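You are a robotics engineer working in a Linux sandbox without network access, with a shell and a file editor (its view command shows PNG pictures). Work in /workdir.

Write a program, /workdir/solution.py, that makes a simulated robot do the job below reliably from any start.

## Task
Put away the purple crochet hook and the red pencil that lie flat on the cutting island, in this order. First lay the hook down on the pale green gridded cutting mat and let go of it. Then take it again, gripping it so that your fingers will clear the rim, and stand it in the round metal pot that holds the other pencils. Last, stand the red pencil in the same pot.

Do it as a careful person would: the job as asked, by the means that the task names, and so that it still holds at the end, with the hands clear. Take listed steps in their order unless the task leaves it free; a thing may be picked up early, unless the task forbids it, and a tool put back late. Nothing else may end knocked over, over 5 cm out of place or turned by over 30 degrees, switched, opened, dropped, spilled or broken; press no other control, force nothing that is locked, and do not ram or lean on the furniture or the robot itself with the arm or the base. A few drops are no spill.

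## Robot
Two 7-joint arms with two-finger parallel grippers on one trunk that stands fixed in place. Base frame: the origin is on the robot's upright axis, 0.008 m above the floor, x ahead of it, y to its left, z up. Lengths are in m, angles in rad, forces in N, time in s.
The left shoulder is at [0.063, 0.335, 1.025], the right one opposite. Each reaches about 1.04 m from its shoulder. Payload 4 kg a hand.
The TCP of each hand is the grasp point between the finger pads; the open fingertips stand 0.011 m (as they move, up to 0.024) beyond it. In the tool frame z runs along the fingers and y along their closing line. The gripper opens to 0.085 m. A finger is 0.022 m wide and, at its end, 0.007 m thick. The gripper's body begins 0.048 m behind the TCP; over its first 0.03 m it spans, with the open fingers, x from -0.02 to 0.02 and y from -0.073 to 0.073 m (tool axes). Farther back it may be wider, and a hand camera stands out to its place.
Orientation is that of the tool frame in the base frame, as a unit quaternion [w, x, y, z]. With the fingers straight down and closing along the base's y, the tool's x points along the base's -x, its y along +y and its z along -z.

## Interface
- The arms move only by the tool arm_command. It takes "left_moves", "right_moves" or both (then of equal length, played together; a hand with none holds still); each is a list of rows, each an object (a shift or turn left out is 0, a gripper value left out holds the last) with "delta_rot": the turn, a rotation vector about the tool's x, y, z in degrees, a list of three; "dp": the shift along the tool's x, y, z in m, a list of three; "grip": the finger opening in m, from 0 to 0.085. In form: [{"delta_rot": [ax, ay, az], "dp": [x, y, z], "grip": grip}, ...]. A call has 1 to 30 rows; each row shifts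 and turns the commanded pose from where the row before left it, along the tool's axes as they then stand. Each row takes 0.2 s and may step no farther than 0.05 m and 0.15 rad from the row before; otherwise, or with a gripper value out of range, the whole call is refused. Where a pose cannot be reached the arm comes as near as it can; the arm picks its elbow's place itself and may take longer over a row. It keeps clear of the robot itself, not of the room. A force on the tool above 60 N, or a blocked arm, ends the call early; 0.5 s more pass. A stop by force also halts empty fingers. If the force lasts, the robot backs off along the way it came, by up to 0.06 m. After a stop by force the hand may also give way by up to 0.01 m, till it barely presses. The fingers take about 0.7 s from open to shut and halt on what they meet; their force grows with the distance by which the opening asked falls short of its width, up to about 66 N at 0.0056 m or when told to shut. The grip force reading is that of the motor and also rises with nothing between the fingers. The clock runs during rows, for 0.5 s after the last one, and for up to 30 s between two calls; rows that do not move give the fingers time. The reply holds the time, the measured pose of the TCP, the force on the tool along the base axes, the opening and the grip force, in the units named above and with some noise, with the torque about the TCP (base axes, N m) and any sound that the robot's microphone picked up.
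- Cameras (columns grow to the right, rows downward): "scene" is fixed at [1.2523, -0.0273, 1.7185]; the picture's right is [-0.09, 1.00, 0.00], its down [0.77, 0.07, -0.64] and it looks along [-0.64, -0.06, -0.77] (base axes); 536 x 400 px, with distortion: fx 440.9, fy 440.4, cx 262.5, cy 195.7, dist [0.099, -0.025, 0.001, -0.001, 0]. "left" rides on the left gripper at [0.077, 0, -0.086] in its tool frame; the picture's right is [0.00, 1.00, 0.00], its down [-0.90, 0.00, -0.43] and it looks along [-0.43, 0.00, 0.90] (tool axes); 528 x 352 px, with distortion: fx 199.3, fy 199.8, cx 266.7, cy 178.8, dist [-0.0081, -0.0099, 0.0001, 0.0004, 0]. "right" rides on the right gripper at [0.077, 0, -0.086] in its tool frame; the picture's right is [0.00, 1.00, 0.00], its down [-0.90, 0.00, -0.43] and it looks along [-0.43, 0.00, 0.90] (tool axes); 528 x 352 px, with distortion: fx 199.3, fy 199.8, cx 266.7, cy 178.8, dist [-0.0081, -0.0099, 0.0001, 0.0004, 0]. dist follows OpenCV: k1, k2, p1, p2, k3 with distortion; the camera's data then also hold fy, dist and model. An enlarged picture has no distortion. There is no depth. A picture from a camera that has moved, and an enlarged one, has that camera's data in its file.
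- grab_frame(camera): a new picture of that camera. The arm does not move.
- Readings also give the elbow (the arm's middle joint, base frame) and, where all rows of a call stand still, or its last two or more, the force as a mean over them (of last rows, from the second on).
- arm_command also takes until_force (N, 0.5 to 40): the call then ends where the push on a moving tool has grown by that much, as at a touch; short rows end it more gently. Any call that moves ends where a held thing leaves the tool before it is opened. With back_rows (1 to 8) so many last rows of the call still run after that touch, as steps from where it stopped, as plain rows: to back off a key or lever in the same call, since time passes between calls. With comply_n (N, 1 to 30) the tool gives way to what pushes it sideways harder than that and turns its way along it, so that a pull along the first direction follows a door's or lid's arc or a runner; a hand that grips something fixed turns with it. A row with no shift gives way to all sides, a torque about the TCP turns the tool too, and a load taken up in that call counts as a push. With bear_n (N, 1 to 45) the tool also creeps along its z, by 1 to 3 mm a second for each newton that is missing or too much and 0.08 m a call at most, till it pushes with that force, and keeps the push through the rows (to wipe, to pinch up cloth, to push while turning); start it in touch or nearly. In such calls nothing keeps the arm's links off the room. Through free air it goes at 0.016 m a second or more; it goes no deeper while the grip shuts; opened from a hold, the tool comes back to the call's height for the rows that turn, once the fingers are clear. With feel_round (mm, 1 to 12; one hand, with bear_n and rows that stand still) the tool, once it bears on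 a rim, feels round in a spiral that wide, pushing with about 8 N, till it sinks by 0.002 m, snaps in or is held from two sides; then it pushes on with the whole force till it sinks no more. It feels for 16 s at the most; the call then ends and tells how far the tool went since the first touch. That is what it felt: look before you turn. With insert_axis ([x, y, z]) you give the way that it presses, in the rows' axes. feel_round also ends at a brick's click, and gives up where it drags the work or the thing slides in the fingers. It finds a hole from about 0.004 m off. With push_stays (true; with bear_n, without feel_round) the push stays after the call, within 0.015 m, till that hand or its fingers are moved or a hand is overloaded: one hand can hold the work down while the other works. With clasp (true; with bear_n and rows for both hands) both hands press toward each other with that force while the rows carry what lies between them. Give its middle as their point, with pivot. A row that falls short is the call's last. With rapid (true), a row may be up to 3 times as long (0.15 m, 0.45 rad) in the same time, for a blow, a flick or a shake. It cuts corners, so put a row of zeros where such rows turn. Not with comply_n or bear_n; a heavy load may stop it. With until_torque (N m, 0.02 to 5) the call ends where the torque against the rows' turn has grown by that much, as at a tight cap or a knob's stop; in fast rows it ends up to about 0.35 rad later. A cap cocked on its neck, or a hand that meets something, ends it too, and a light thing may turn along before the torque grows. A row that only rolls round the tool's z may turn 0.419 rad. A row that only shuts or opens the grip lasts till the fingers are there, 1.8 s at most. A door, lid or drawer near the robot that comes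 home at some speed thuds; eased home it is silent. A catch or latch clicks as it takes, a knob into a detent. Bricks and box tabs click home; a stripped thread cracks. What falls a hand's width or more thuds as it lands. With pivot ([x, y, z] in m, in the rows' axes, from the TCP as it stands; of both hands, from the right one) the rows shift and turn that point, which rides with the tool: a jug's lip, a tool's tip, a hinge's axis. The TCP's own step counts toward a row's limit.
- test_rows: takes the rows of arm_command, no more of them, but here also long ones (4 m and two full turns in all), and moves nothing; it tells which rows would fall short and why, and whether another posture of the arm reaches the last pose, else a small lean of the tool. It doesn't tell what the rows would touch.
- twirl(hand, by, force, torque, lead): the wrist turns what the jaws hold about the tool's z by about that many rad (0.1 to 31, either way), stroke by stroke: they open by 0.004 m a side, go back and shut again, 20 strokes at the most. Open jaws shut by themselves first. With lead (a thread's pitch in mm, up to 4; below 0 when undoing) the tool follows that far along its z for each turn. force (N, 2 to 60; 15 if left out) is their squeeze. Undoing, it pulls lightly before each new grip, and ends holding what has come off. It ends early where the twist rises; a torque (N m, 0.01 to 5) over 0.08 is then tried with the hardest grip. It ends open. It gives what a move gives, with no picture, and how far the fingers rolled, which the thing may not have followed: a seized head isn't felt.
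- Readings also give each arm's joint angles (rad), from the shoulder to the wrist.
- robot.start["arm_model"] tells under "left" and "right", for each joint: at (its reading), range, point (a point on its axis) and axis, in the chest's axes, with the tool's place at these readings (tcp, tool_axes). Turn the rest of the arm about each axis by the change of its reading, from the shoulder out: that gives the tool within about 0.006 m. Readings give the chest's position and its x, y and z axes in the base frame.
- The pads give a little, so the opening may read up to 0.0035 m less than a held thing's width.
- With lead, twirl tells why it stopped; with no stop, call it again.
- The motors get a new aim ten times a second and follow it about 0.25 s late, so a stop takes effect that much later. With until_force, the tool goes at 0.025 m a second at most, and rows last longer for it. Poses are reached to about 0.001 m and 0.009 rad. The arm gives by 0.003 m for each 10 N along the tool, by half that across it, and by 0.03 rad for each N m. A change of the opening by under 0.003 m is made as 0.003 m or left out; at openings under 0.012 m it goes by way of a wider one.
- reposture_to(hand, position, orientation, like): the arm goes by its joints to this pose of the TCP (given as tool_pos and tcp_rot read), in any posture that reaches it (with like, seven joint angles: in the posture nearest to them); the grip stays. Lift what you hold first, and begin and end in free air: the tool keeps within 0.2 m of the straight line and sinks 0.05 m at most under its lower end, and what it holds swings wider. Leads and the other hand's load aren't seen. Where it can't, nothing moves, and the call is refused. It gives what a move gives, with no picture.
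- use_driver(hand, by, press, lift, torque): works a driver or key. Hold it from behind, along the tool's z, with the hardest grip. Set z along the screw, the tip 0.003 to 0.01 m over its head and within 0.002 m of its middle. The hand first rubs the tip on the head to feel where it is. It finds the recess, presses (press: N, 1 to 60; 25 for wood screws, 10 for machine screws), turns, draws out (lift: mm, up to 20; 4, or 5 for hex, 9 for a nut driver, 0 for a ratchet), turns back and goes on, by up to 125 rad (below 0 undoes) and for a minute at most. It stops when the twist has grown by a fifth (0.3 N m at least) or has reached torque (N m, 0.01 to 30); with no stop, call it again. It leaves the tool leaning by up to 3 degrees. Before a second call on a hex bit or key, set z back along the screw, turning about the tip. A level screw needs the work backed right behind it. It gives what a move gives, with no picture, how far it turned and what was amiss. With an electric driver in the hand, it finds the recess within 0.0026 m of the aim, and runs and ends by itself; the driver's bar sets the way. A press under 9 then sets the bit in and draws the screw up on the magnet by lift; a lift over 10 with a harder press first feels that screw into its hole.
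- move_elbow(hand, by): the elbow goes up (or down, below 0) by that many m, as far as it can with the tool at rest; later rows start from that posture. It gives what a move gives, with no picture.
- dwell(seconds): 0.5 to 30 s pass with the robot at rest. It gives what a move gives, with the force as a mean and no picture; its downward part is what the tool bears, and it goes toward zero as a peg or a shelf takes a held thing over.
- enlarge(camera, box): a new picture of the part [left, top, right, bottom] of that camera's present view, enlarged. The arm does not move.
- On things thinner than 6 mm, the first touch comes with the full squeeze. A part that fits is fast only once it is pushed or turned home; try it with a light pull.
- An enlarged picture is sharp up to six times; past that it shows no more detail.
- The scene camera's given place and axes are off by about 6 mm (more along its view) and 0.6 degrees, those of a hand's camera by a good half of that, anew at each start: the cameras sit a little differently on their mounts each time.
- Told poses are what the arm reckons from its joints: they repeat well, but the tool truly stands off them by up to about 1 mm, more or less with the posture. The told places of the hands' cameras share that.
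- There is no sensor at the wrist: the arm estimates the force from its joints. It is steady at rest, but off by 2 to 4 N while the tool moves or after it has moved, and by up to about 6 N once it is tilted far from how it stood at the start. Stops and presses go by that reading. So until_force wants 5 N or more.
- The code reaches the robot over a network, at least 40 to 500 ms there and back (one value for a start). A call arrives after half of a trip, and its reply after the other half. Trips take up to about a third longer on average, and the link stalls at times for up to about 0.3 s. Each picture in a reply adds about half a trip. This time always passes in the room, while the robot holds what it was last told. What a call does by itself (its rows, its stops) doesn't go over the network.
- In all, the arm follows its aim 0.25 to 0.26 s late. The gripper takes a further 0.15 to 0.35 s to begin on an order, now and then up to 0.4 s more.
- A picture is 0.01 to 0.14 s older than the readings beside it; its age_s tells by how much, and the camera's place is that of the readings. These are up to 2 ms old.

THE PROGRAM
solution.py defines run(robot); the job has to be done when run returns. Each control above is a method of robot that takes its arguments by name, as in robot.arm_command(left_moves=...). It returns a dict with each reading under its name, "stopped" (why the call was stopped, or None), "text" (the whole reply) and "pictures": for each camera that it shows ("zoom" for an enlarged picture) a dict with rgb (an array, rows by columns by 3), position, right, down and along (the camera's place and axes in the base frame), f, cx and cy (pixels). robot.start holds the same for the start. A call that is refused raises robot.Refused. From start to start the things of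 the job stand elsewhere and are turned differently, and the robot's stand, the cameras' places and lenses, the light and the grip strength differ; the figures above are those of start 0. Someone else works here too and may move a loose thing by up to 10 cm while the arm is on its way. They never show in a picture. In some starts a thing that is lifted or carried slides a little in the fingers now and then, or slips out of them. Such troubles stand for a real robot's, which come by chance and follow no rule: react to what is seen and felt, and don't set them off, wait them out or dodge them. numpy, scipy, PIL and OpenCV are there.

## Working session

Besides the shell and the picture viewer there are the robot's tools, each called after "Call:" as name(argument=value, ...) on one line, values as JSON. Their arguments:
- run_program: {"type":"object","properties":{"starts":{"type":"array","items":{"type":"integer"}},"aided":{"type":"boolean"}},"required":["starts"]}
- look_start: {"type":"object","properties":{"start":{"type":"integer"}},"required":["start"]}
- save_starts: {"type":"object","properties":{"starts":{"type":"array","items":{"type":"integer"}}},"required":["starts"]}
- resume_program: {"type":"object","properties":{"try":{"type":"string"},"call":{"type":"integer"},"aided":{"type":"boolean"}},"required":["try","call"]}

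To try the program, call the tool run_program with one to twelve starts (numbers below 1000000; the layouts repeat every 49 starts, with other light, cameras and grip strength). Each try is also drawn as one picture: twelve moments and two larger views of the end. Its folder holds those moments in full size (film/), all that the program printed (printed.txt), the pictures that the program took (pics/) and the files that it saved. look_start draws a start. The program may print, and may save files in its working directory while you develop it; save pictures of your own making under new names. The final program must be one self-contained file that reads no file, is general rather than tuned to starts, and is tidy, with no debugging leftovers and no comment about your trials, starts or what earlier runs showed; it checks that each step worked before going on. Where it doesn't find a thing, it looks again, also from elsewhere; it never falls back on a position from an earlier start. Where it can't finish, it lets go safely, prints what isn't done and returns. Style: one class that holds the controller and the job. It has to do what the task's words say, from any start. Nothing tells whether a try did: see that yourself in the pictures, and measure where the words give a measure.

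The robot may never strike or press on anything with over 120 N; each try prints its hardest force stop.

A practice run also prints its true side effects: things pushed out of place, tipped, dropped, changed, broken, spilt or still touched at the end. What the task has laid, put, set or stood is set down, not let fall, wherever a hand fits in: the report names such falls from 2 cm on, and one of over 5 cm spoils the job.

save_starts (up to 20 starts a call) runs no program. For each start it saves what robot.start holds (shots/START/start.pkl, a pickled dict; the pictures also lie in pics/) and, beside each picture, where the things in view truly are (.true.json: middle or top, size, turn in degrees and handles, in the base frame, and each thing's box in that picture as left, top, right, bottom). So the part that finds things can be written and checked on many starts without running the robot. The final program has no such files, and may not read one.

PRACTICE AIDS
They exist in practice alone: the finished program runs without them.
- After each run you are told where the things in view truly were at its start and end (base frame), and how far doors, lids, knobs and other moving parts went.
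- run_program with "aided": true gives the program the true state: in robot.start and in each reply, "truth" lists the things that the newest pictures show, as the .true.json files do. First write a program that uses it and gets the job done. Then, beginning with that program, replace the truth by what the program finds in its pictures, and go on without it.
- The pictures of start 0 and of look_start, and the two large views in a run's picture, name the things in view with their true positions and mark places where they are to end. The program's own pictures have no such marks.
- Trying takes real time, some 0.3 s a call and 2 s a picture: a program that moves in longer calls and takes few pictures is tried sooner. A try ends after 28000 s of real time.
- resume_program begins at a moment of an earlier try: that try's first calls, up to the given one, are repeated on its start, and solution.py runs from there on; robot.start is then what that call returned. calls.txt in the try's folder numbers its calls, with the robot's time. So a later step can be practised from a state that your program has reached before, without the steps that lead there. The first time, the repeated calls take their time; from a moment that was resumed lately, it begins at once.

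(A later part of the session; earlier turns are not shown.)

View /workdir/view/m0.jpg

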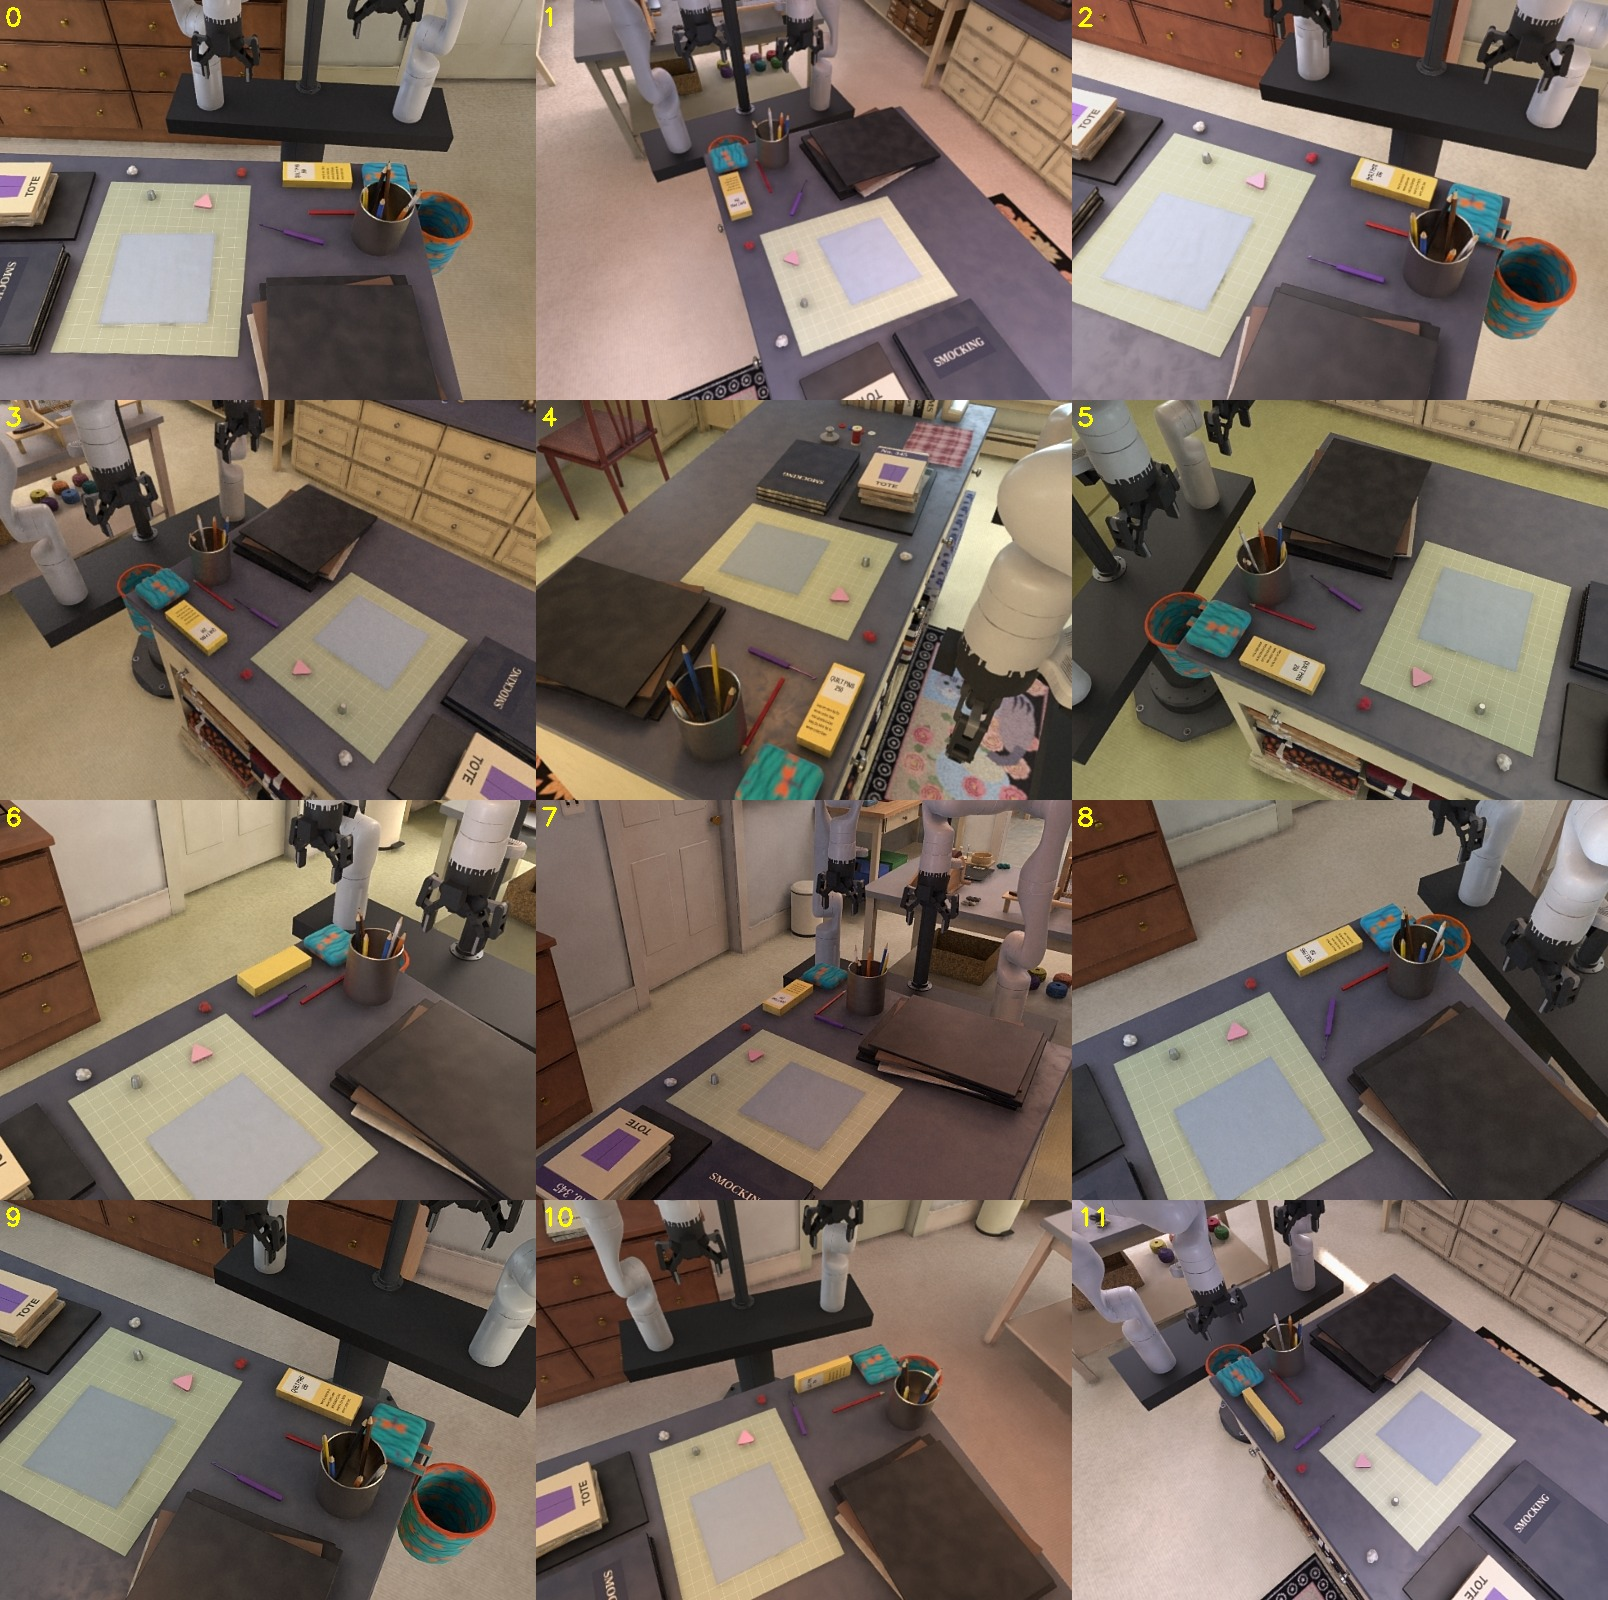

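View /workdir/view/m12.jpg

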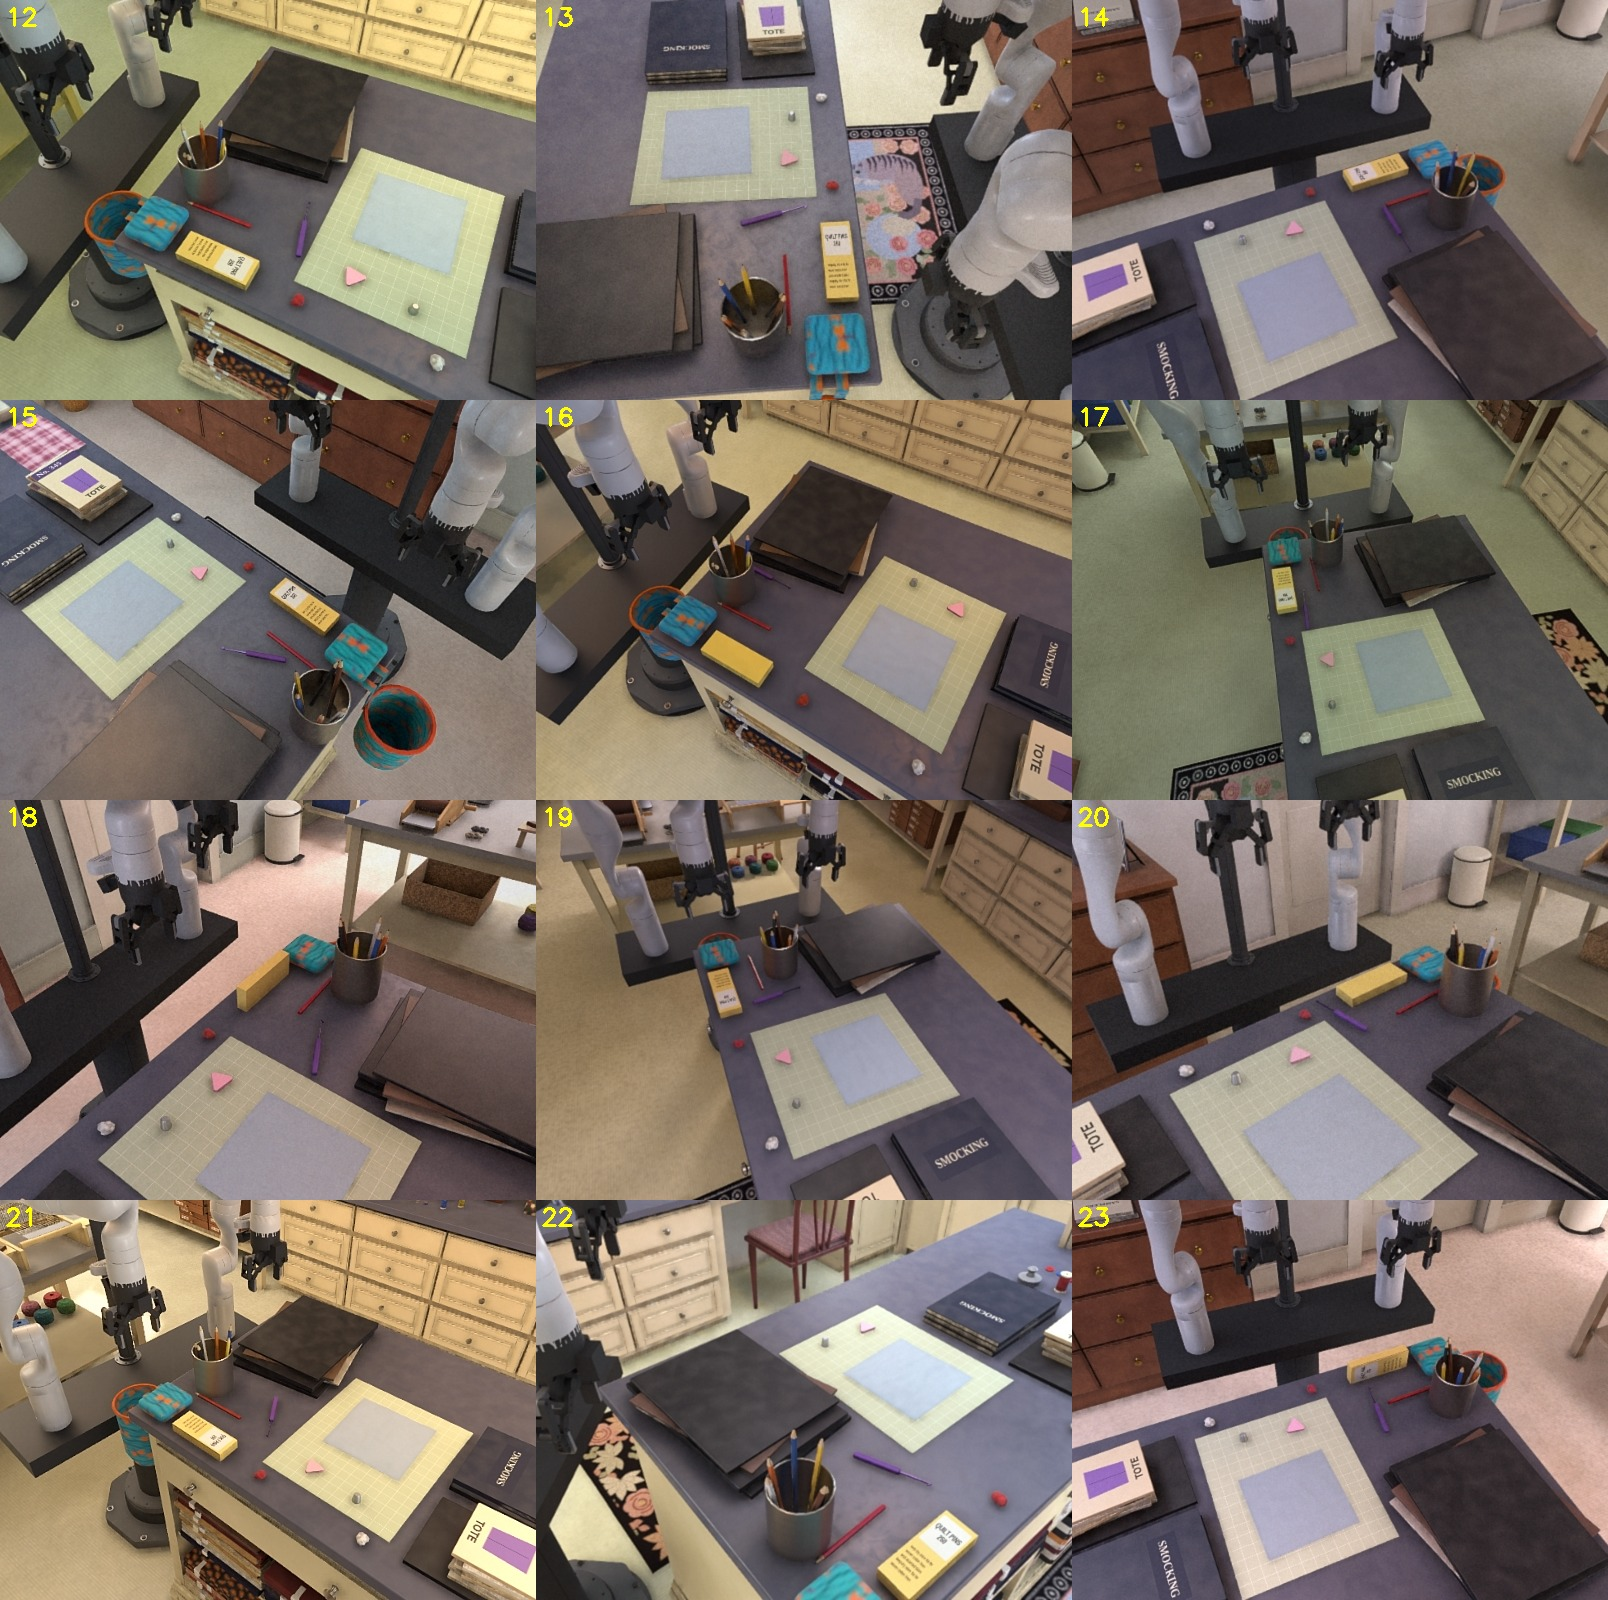

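View /workdir/view/m24.jpg

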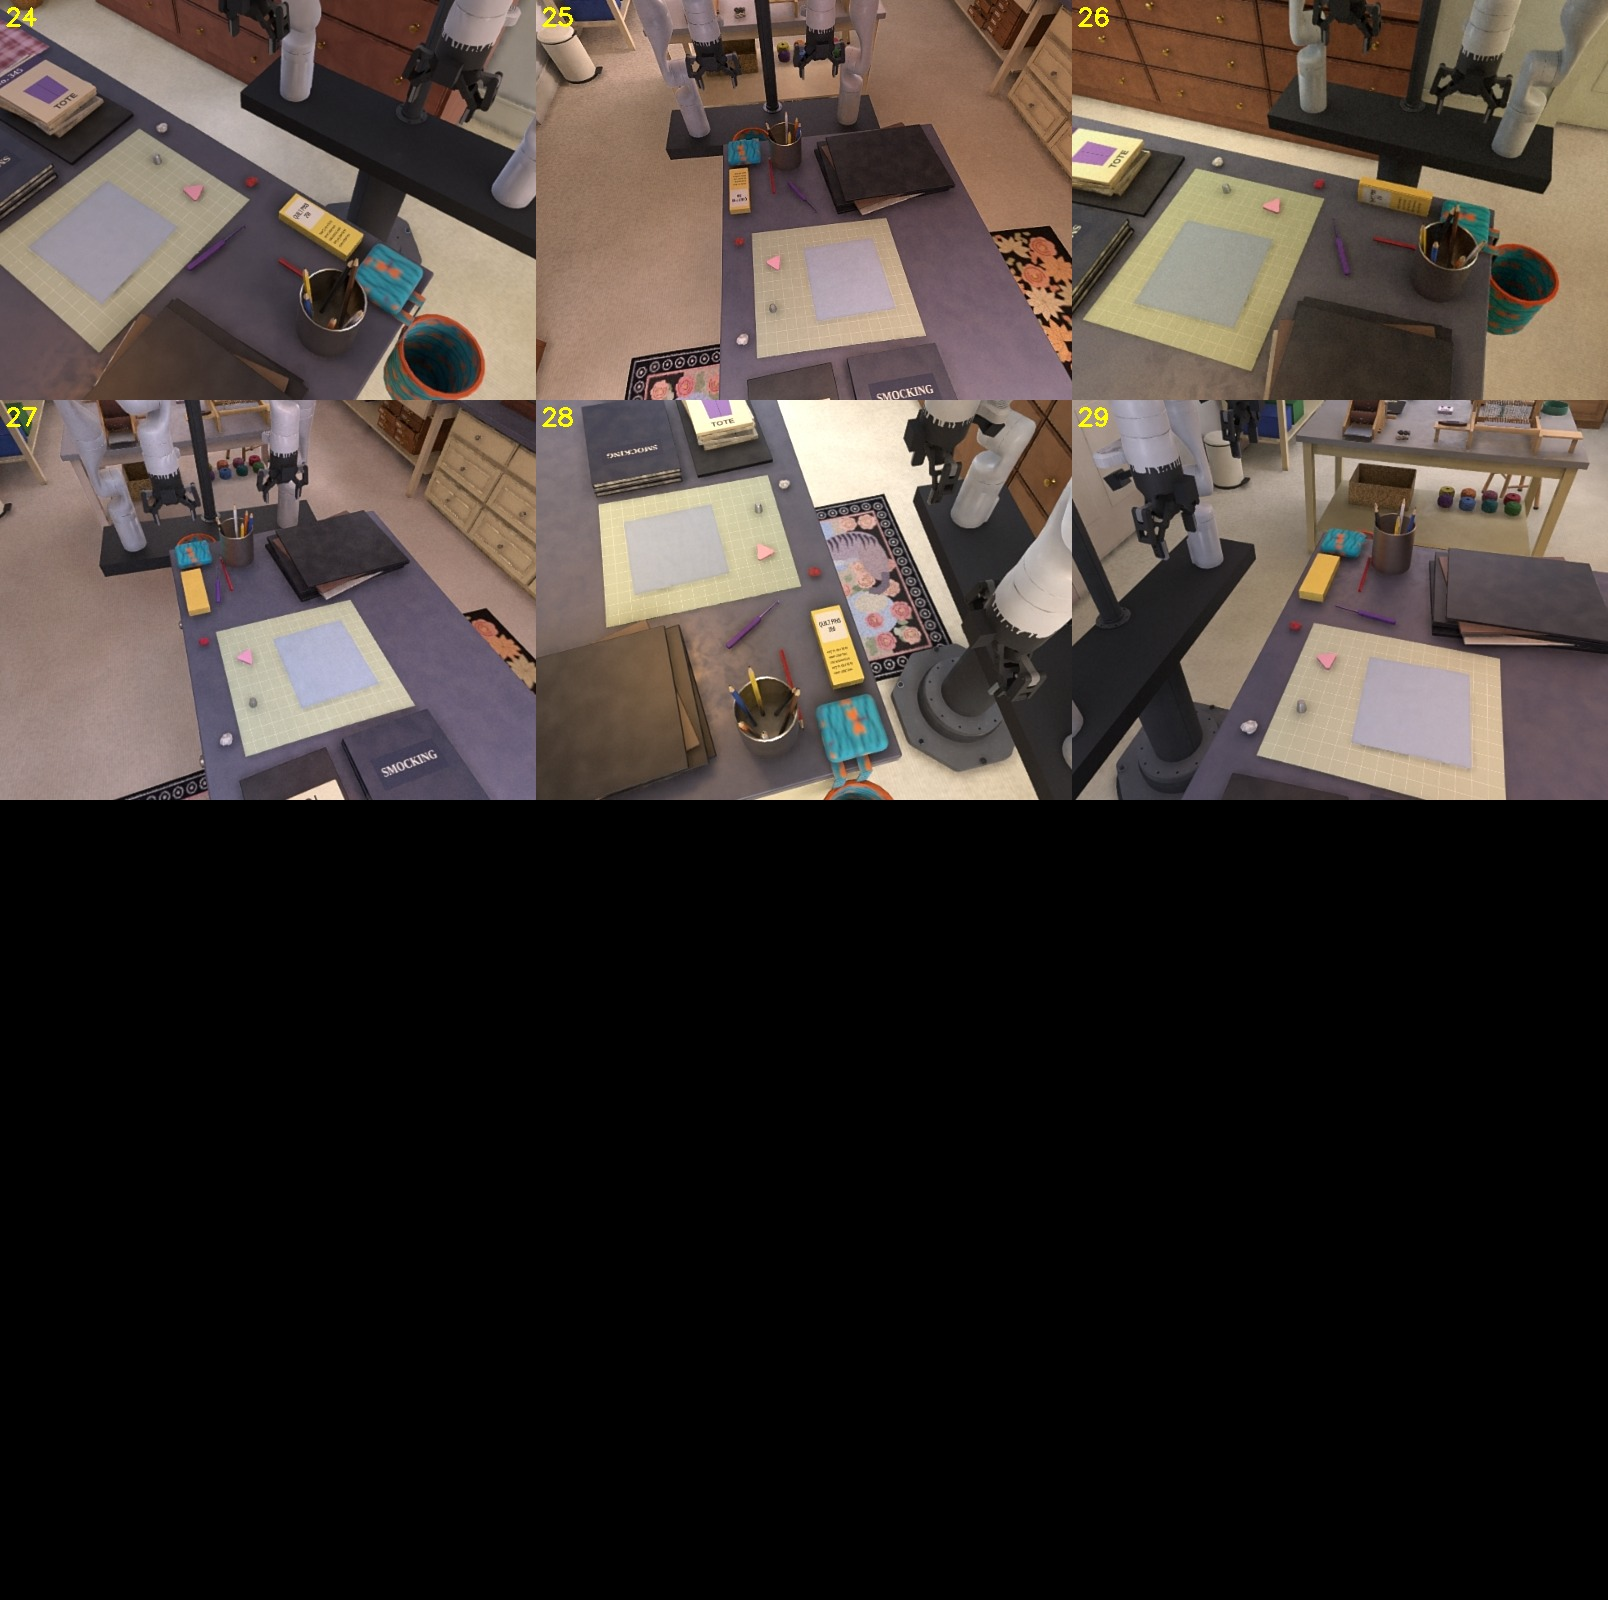

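```bash
cd /workdir; cat > dev/t1.py <<'E'
import pickle, numpy as np, json, collections
names=collections.defaultdict(list)
for s in range(30):
    T={}
    for c in ('scene','left','right'):
        for x in json.load(open(f'shots/{s}/pics/000_{c}.true.json'))['things']:
            T[(x['name'],tuple(x.get('centre',x.get('top'))))]=x
    t=list(T.values())
    d=pickle.load(open(f'shots/{s}/start.pkl','rb'))
    for x in t:
        if 'centre' in x: names[x['name']].append((tuple(x['size']),x['tilt'] if x['name']!='pencil' else 0))
    pot=[x for x in t if x['name']=='pencil pot']
    if s<14 and pot:
        p=pot[0]; c=np.array(p.get('centre',p.get('top')))
        o=f"{s} yaw {p['yaw']}: "
        L=[]
        for x in t:
            if x['name']=='pencil' and x['tilt']<60:
                v=np.array(x['centre'])-c
                L.append((round((np.degrees(np.arctan2(v[1],v[0]))-p['yaw'])%360),round(float(np.hypot(*v[:2])),3),x['tilt'],x['size'][2]))
        print(o,sorted(L))
    if s<8: print('   ',d['left_tool_pos'],d['right_tool_pos'],d['pictures']['left']['f'],d['pictures']['right']['f'],d['pictures']['scene']['f'],d['pictures']['left']['dist'])
for n,v in names.items(): print(n,collections.Counter(v).most_common(8))
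E
python3 dev/t1.py
cat > solution.py <<'E'
import numpy as np, pickle, time
from scipy.spatial.transform import Rotation as Rot

def pose(r, h):
    q = r[h + '_tcp_rot']
    return np.array(r[h + '_tool_pos']), Rot.from_quat([q[1], q[2], q[3], q[0]]).as_matrix()

def frame(az, pitch):
    u = np.array([np.cos(az), np.sin(az), 0]); up = np.array([0, 0, 1.])
    z = np.sin(pitch) * u - np.cos(pitch) * up
    x = np.cos(pitch) * u + np.sin(pitch) * up
    return np.c_[x, np.cross(z, x), z]

def rows(p0, R0, p1, R1, step=0.04, ang=0.14):
    rv = Rot.from_matrix(R0.T @ R1).as_rotvec()
    n = int(max(1, np.ceil(np.linalg.norm(p1 - p0) / step), np.ceil(np.linalg.norm(rv) / ang)))
    out = []
    for i in range(n):
        R = R0 @ Rot.from_rotvec(rv * i / n).as_matrix()
        out.append({'dp': (R.T @ (p1 - p0) / n).tolist(), 'delta_rot': np.degrees(rv / n).tolist()})
    return out

def run(robot):
    log = []
    st = robot.start
    log.append(('start', st))
    def call(name, **k):
        nonlocal st
        t = time.time()
        r = getattr(robot, name)(**k)
        print('>>', name, round(time.time() - t, 2), list(r.get('pictures', {})), r.get('stopped'))
        log.append((name, r))
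        if 'left_tool_pos' in r: st = r
        return r
    def go(h, p, R):
        p0, R0 = pose(st, h)
        rw = rows(p0, R0, np.array(p), R)
        print(call('test_rows', **{h + '_moves': rw})['text'])
        r = call('arm_command', **{h + '_moves': rw})
        p1, R1 = pose(st, h)
        print('err', p1 - p, Rot.from_matrix(R1.T @ R).as_rotvec(), r[h + '_joint angles'])
        return r
    R = frame(-0.3, 0.445)
    r = go('left', [0.5, 0.15, 1.22], R); print(r['text']); print([k for k in r])
    r = go('left', [0.62, 0.16, 1.22], R)
    r = call('grab_frame', camera='left'); print(r['text'], [k for k in r])
    r = call('enlarge', camera='left', box=[200, 120, 332, 208]); print(r['text'], {k: v for k, v in r['pictures']['zoom'].items() if k != 'rgb'}, r['pictures']['zoom']['rgb'].shape)
    r = call('enlarge', camera='left', box=[0, 0, 528, 352]); print(r['pictures']['zoom']['rgb'].shape)
    r = call('enlarge', camera='left', box=[100, 50, 300, 250]); print(r['pictures']['zoom']['rgb'].shape)
    r = go('left', [0.6, 0.02, 1.22], R)
    r = call('enlarge', camera='left', box=[150, 50, 350, 183])
    r = call('arm_command', left_moves=[{'grip': 0.012}])
    r = go('right', [0.55, -0.3, 1.2], frame(0, 0.445))
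    r = call('reposture_to', hand='right', position=[0.6, -0.25, 1.2], orientation=np.roll(Rot.from_matrix(frame(1.3, 1.3)).as_quat(), 1).tolist()); print(r['text'])
    r = call('grab_frame', camera='right')
    r = call('enlarge', camera='scene', box=[200, 0, 500, 224])
    pickle.dump(log, open('log.pkl', 'wb'))
E
```

```text
0 yaw -176.0:  [(18, 0.037, 13, 0.168), (102, 0.04, 9, 0.176), (151, 0.04, 8, 0.184), (257, 0.038, 9, 0.168), (345, 0.037, 14, 0.176)]
    [0.3525, 0.1314, 1.1945] [0.4178, -0.1925, 1.1162] 199.3 199.3 440.9 [-0.0081 -0.0099  0.0001  0.0004  0.    ]
1 yaw -95.0:  [(18, 0.037, 13, 0.168), (102, 0.039, 9, 0.176), (150, 0.039, 8, 0.184), (207, 0.037, 8, 0.16), (257, 0.039, 9, 0.168), (345, 0.037, 14, 0.176)]
    [0.3688, 0.0744, 1.1657] [0.3237, -0.1907, 1.216] 199.3 199.3 344.4 [-0.0081 -0.0099  0.0001  0.0004  0.    ]
2 yaw 176.0:  [(18, 0.037, 13, 0.168), (103, 0.038, 9, 0.176), (153, 0.039, 8, 0.184), (209, 0.038, 8, 0.16), (258, 0.04, 9, 0.168), (344, 0.037, 14, 0.176)]
    [0.4186, 0.1891, 1.1254] [0.4064, -0.215, 1.1258] 199.3 199.3 516.7 [-0.0081 -0.0099  0.0001  0.0004  0.    ]
3 yaw -86.0:  [(18, 0.037, 13, 0.168), (104, 0.039, 9, 0.176), (152, 0.039, 8, 0.184), (209, 0.038, 8, 0.16), (257, 0.039, 9, 0.168), (345, 0.037, 14, 0.176)]
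    [0.3435, 0.1534, 1.1784] [0.4073, -0.2123, 1.1698] 199.3 199.3 394.1 [-0.0081 -0.0099  0.0001  0.0004  0.    ]
4 yaw -177.0:  [(18, 0.036, 13, 0.168), (103, 0.04, 9, 0.176), (151, 0.039, 8, 0.184), (208, 0.037, 8, 0.16), (258, 0.038, 9, 0.168), (344, 0.037, 14, 0.176)]
    [0.3432, 0.1544, 1.1672] [0.348, -0.1431, 1.1586] 199.3 199.3 470.2 [-0.0081 -0.0099  0.0001  0.0004  0.    ]
5 yaw -95.0:  [(19, 0.037, 13, 0.168), (102, 0.039, 9, 0.176), (151, 0.04, 8, 0.184), (207, 0.037, 8, 0.16), (257, 0.039, 9, 0.168), (345, 0.037, 14, 0.176)]
    [0.3477, 0.1441, 1.1891] [0.3474, -0.1447, 1.2107] 199.3 199.3 481.2 [-0.0081 -0.0099  0.0001  0.0004  0.    ]
6 yaw -96.0:  [(19, 0.037, 13, 0.168), (103, 0.039, 9, 0.176), (152, 0.04, 8, 0.184), (209, 0.038, 8, 0.16), (258, 0.039, 9, 0.168), (344, 0.038, 14, 0.176)]
    [0.4381, 0.141, 1.1267] [0.4262, -0.1726, 1.1274] 199.3 199.3 533.9 [-0.0081 -0.0099  0.0001  0.0004  0.    ]
7 yaw -6.0:  [(19, 0.037, 13, 0.168), (102, 0.039, 9, 0.176), (151, 0.039, 8, 0.184), (208, 0.038, 8, 0.16), (258, 0.039, 9, 0.168), (344, 0.038, 14, 0.176)]
    [0.3491, 0.1395, 1.1651] [0.3565, -0.1191, 1.1556] 199.3 199.3 533.9 [-0.0081 -0.0099  0.0001  0.0004  0.    ]
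8 yaw -85.0:  [(19, 0.037, 13, 0.168), (103, 0.04, 9, 0.176), (152, 0.039, 8, 0.184), (209, 0.037, 8, 0.16), (258, 0.038, 9, 0.168), (346, 0.037, 14, 0.176)]Traceback (most recent call last):
  File "/workdir/dev/t1.py", line 11, in <module>
    if 'centre' in x: names[x['name']].append((tuple(x['size']),x['tilt'] if x['name']!='pencil' else 0))
                                                     ~^^^^^^^^
KeyError: 'size'
```

Call:
run_program(starts=[0], aided=true)

```text
start 0: the program ran to its end; ended at 29 s after 17 calls; force stops 0; side effects: none; picture: runs/003_start0/film.png
truly, at the start (base frame, m): crochet hook middle [0.707, -0.022, 0.927], turned 167.0 degrees; cutting mat top [0.787, -0.277, 0.925], turned -176.0 degrees; pencil pot top [0.69, 0.158, 0.926], turned -176.0 degrees; pencil middle [0.637, 0.094, 0.926], turned -174.0 degrees; thread tangle middle [0.544, -0.152, 0.929], turned -114.0 degrees; marking chalk middle [0.645, -0.228, 0.929], turned -156.0 degrees; pin box middle [0.538, 0.028, 0.934], turned -176.0 degrees; thread tangle middle [0.565, -0.411, 0.929], turned -112.0 degrees; thimble middle [0.636, -0.347, 0.936], turned -176.0 degrees; pencil middle [0.654, 0.165, 1.012], turned -177.0 degrees; pencil middle [0.656, 0.144, 1.009], turned -177.0 degrees; thread catcher middle [0.561, 0.269, 0.793], turned -176.0 degrees; pencil middle [0.701, 0.12, 1.014], turned -176.0 degrees; pencil middle [0.696, 0.196, 1.01], turned -176.0 degrees; pencil pot middle [0.69, 0.158, 0.982], turned -176.0 degrees; pencil middle [0.726, 0.141, 1.018], turned -176.0 degrees
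truly, at the end (base frame, m): crochet hook middle [0.707, -0.022, 0.927], turned 167.0 degrees; cutting mat top [0.787, -0.277, 0.925], turned -176.0 degrees; pencil pot top [0.69, 0.158, 0.926], turned -176.0 degrees; pencil middle [0.637, 0.094, 0.926], turned -174.0 degrees; pencil middle [0.701, 0.12, 1.014], turned -176.0 degrees; pencil middle [0.656, 0.144, 1.009], turned -177.0 degrees; pencil middle [0.654, 0.165, 1.012], turned -177.0 degrees; pencil middle [0.726, 0.141, 1.018], turned -176.0 degrees; marking chalk middle [0.645, -0.228, 0.929], turned -156.0 degrees; thimble middle [0.636, -0.347, 0.936], turned -176.0 degrees; pin box middle [0.538, 0.028, 0.934], turned -176.0 degrees; pencil middle [0.696, 0.196, 1.01], turned -176.0 degrees; thread tangle middle [0.544, -0.152, 0.929], turned -114.0 degrees; pencil middle [0.722, 0.177, 1.006], turned -177.0 degrees; pencil pot middle [0.69, 0.158, 0.982], turned -176.0 degrees; thread tangle middle [0.565, -0.411, 0.929], turned -112.0 degrees
sition: [0.0, 0.0001, 1.0247]
chest axes: [[1.0, 0.0, 0.0], [0.0, 1.0, 0.0], [0.0, 0.0, 1.0]]
['stopped', 'text', 'clock', 'left_tool_pos', 'left_tcp_rot', 'left_contact_force', 'left_moment', 'left_grip_width', 'left_grip_force', 'left_joint angles', 'left_elbow', 'right_tool_pos', 'right_tcp_rot', 'right_contact_force', 'right_moment', 'right_grip_width', 'right_grip_force', 'right_joint angles', 'right_elbow', "left joints allow a turn about the tool's z of", 'chest position', 'chest axes', 'truth', 'pictures']
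>> test_rows 0.56 [] None
every row is in reach
>> arm_command 2.4 [] None
err [-0.0003 -0.0004  0.0017] [-0.00227709 -0.0033618  -0.00113488] [0.361, 0.354, 0.12, 0.955, -0.059, 1.384, 0.04]
>> grab_frame 0.76 ['left'] None
taken ['stopped', 'text', 'taken', 'truth', 'pictures']
>> enlarge 0.75 ['zoom'] None
3.99 times; it has an f, cx and cy of its own {'position': array([0.6501, 0.1496, 1.3328]), 'right': array([-0.2954, -0.9554, -0.0036]), 'down': array([-0.9554,  0.2954, -0.0024]), 'along': array([ 0.0033,  0.0027, -1.    ]), 'f': 795.3, 'cx': 266.9, 'cy': 236.1, 'age_s': 0.04} (354, 528, 3)
>> enlarge 0.73 ['zoom'] None
(354, 528, 3)
>> enlarge 0.71 ['zoom'] None
(354, 528, 3)
>> test_rows 0.48 [] None
every row is in reach
>> arm_command 1.68 [] None
err [-0.0011  0.0011 -0.0005] [-6.28216604e-03 -9.16379192e-04 -1.29248544e-05] [0.649, 0.478, 0.154, 0.77, 0.033, 1.464, -0.227]
>> enlarge 0.81 ['zoom'] None
>> arm_command 2.45 [] None
>> test_rows 0.37 [] None
every row is in reach
>> arm_command 5.53 [] None
err [-1.e-04  1.e-04 -7.e-04] [ 0.00088291 -0.00080046 -0.00390243] [-0.4, 0.143, -0.579, 1.333, 0.157, 1.248, -0.178]
>> reposture_to 8.13 [] None
clock: 28.3
left_tool_pos: [0.5998, 0.0212, 1.2193]
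left_tcp_rot: [0.032, 0.964, -0.146, 0.22]
left_contact_force: [2.1, -2.0, -0.3]
left_moment: [0.33, 0.09, 0.03]
left_grip_width: 0.0121
left_grip_force: 0.0
left_joint angles: [0.646, 0.478, 0.152, 0.771, 0.03, 1.461, -0.222]
left_elbow: [0.2189, 0.2178, 1.398]
right_tool_pos: [0.5995, -0.2497, 1.1998]
right_tcp_rot: [-0.366, 0.634, 0.482, 0.482]
right_contact_force: [-1.1, 1.4, -0.1]
right_moment: [-0.07, -0.01, 0.04]
right_grip_width: 0.0851
right_grip_force: 0.0
right_joint angles: [2.143, -0.677, 2.183, 1.428, -0.805, 1.255, 1.752]
right_elbow: [0.2141, -0.5398, 1.3559]
chest position: [0.0, 0.0001, 1.0247]
chest axes: [[1.0, 0.0, 0.0], [0.0, 1.0, 0.0], [0.0, 0.0, 1.0]]
>> grab_frame 1.12 ['right'] None
>> enlarge 0.76 ['zoom'] None
```

```bash
cd /workdir; ls runs/003_start0 runs/003_start0/pics; head -40 runs/003_start0/printed.txt; cat runs/003_start0/calls.txt; python3 - <<'E'
import pickle,cv2,numpy as np
L=pickle.load(open('runs/003_start0/log.pkl','rb'))
ims=[]
for n,r in L[1:]:
    for c,p in r.get('pictures',{}).items():
        im=p['rgb'][:,:,::-1]; print(n,c,im.shape,p['f'],p['cx'],p['cy'])
        o=np.zeros((400,536,3),np.uint8); o[:im.shape[0],:im.shape[1]]=im[:400,:536]; ims.append(o)
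while len(ims)%3: ims.append(ims[0]*0)
cv2.imwrite('view/a.jpg',np.vstack([np.hstack(ims[i:i+3]) for i in range(0,len(ims),3)]),[1,92])
print(L[1][1])
print(L[2][1]['truth'][:2] if isinstance(L[2][1]['truth'],list) else L[2][1]['truth'])
E
```

```text
runs/003_start0:
calls.txt
film
film.png
log.pkl
pics
printed.txt
solution.py

runs/003_start0/pics:
000_left.json
000_left.png
000_right.json
000_right.png
000_scene.json
000_scene.png
006_left.json
006_left.png
007_zoom.json
007_zoom.png
008_zoom.json
008_zoom.png
009_zoom.json
009_zoom.png
013_zoom.json
013_zoom.png
020_right.json
020_right.png
021_zoom.json
021_zoom.png
>> test_rows 0.31 [] None
every row is in reach
>> arm_command 5.31 [] None
err [ 3.e-04 -7.e-04 -1.e-04] [0.00151612 0.00214576 0.0040844 ] [0.49, 0.08, 0.08, 1.312, 0.042, 1.309, -0.117]
clock: 5.2
left_tool_pos: [0.5003, 0.1493, 1.2199]
left_tcp_rot: [0.034, 0.965, -0.144, 0.217]
left_contact_force: [0.5, -0.4, 0.2]
left_moment: [0.4, -0.15, 0.05]
left_grip_width: 0.0851
left_grip_force: 0.1
left_joint angles: [0.49, 0.08, 0.08, 1.312, 0.042, 1.309, -0.117]
left_elbow: [0.0931, 0.3188, 1.444]
right_tool_pos: [0.4178, -0.1925, 1.1163]
right_tcp_rot: [0.001, 0.0, 1.0, 0.001]
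right_contact_force: [-0.2, 0.1, 0.5]
right_moment: [-0.06, -0.09, 0.07]
right_grip_width: 0.0851
right_grip_force: 0.0
right_joint angles: [-0.438, 0.333, -1.134, 1.428, 0.302, 1.567, 2.466]
right_elbow: [0.1759, -0.394, 1.4241]
left joints allow a turn about the tool's z of: [3.142, -2.967]
chest position: [0.0, 0.0001, 1.0247]
chest axes: [[1.0, 0.0, 0.0], [0.0, 1.0, 0.0], [0.0, 0.0, 1.0]]
['stopped', 'text', 'clock', 'left_tool_pos', 'left_tcp_rot', 'left_contact_force', 'left_moment', 'left_grip_width', 'left_grip_force', 'left_joint angles', 'left_elbow', 'right_tool_pos', 'right_tcp_rot', 'right_contact_force', 'right_moment', 'right_grip_width', 'right_grip_force', 'right_joint angles', 'right_elbow', "left joints allow a turn about the tool's z of", 'chest position', 'chest axes', 'truth', 'pictures']
>> test_rows 0.56 [] None
every row is in reach
>> arm_command 2.4 [] None
err [-0.0003 -0.0004  0.0017] [-0.00227709 -0.0033618  -0.00113488] [0.361, 0.354, 0.12, 0.955, -0.059, 1.384, 0.04]
>> grab_frame 0.76 ['left'] None
taken ['stopped', 'text', 'taken', 'truth', 'pictures']
>> enlarge 0.75 ['zoom'] None
3.99 times; it has an f, cx and cy of its own {'position': array([0.6501, 0.1496, 1.3328]), 'right': array([-0.2954, -0.9554, -0.0036]), 'down': array([-0.9554,  0.2954, -0.0024]), 'along': array([ 0.0033,  0.0027, -1.    ]), 'f': 795.3, 'cx': 266.9, 'cy': 236.1, 'age_s': 0.04} (354, 528, 3)
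>> enlarge 0.73 ['zoom'] None
(354, 528, 3)
>> enlarge 0.71 ['zoom'] None
(354, 528, 3)
>> test_rows 0.48 [] None
every row is in reach
>> arm_command 1.68 [] None
1 0.2 s test_rows
2 5.2 s arm_command
3 5.5 s test_rows
4 7.8 s arm_command
5 8.1 s grab_frame
6 8.6 s enlarge
7 9.0 s enlarge
8 9.5 s enlarge
9 9.9 s test_rows
10 11.5 s arm_command
11 11.8 s enlarge
12 14.5 s arm_command
13 14.8 s test_rows
14 20.2 s arm_command
15 28.3 s reposture_to
16 28.6 s grab_frame
17 29.1 s enlarge
grab_frame left (352, 528, 3) 199.3 266.7 178.8
enlarge zoom (354, 528, 3) 795.3 266.9 236.1
enlarge zoom (354, 528, 3) 166.8 273.1 182.4
enlarge zoom (354, 528, 3) 346.3 383.3 228.7
enlarge zoom (354, 528, 3) 520.4 308.7 341.5
grab_frame right (352, 528, 3) 199.3 266.7 178.8
enlarge zoom (396, 536, 3) 790.7 115.9 344.8
{'stopped': None, 'text': 'every row is in reach', 'every row is in reach': '', 'truth': [{'name': 'crochet hook', 'centre': [0.707, -0.022, 0.927], 'size': [0.012, 0.146, 0.011], 'yaw': 167.0, 'tilt': 0, 'foot_top_z': [0.922, 0.933]}, {'name': 'cutting mat', 'top': [0.787, -0.277, 0.925], 'size': [0.38, 0.31], 'yaw': -176.0}, {'name': 'pencil pot', 'top': [0.69, 0.158, 0.926], 'size': [0.074, 0.074], 'yaw': -176.0}, {'name': 'pencil', 'centre': [0.637, 0.094, 0.926], 'size': [0.009, 0.008, 0.16], 'yaw': -174.0, 'tilt': 90, 'foot_top_z': [0.922, 0.93]}, {'name': 'thread tangle', 'centre': [0.544, -0.152, 0.929], 'size': [0.028, 0.024, 0.015], 'yaw': -114.0, 'tilt': 0, 'foot_top_z': [0.922, 0.937]}, {'name': 'marking chalk', 'centre': [0.645, -0.228, 0.929], 'size': [0.041, 0.038, 0.008], 'yaw': -156.0, 'tilt': 0, 'foot_top_z': [0.925, 0.933]}, {'name': 'pin box', 'centre': [0.538, 0.028, 0.934], 'size': [0.06, 0.16, 0.025], 'yaw': -176.0, 'tilt': 0, 'foot_top_z': [0.922, 0.947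]}, {'name': 'thread tangle', 'centre': [0.565, -0.411, 0.929], 'size': [0.028, 0.024, 0.015], 'yaw': -112.0, 'tilt': 0, 'foot_top_z': [0.922, 0.937]}, {'name': 'thimble', 'centre': [0.636, -0.347, 0.936], 'size': [0.02, 0.02, 0.022], 'yaw': -176.0, 'tilt': 0, 'foot_top_z': [0.925, 0.946]}, {'name': 'pencil', 'centre': [0.654, 0.165, 1.012], 'size': [0.009, 0.008, 0.176], 'yaw': -177.0, 'tilt': 14, 'foot_top_z': [0.926, 1.099]}, {'name': 'pencil', 'centre': [0.656, 0.144, 1.009], 'size': [0.009, 0.008, 0.168], 'yaw': -177.0, 'tilt': 13, 'foot_top_z': [0.926, 1.092]}, {'name': 'thread catcher', 'centre': [0.561, 0.269, 0.793], 'size': [0.147, 0.263, 0.322], 'yaw': -176.0, 'tilt': 0, 'foot_top_z': [0.632, 0.954]}, {'name': 'pencil', 'centre': [0.701, 0.12, 1.014], 'size': [0.009, 0.008, 0.176], 'yaw': -176.0, 'tilt': 9, 'foot_top_z': [0.926, 1.101]}, {'name': 'pencil', 'centre': [0.696, 0.196, 1.01], 'size': [0.009, 0.008, 0.168], 'yaw': -176.0, 'tilt': 9, 'foot_top_z': [0.926, 1.093]}, {'name': 'pencil pot', 'centre': [0.69, 0.158, 0.982], 'size': [0.104, 0.104, 0.12], 'yaw': -176.0, 'tilt': 0, 'foot_top_z': [0.922, 1.042]}, {'name': 'pencil', 'centre': [0.726, 0.141, 1.018], 'size': [0.009, 0.008, 0.184], 'yaw': -176.0, 'tilt': 8, 'foot_top_z': [0.926, 1.109]}], 'pictures': {}}
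[{'name': 'crochet hook', 'centre': [0.707, -0.022, 0.927], 'size': [0.012, 0.146, 0.011], 'yaw': 167.0, 'tilt': 0, 'foot_top_z': [0.922, 0.933]}, {'name': 'cutting mat', 'top': [0.787, -0.277, 0.925], 'size': [0.38, 0.31], 'yaw': -176.0}]
```

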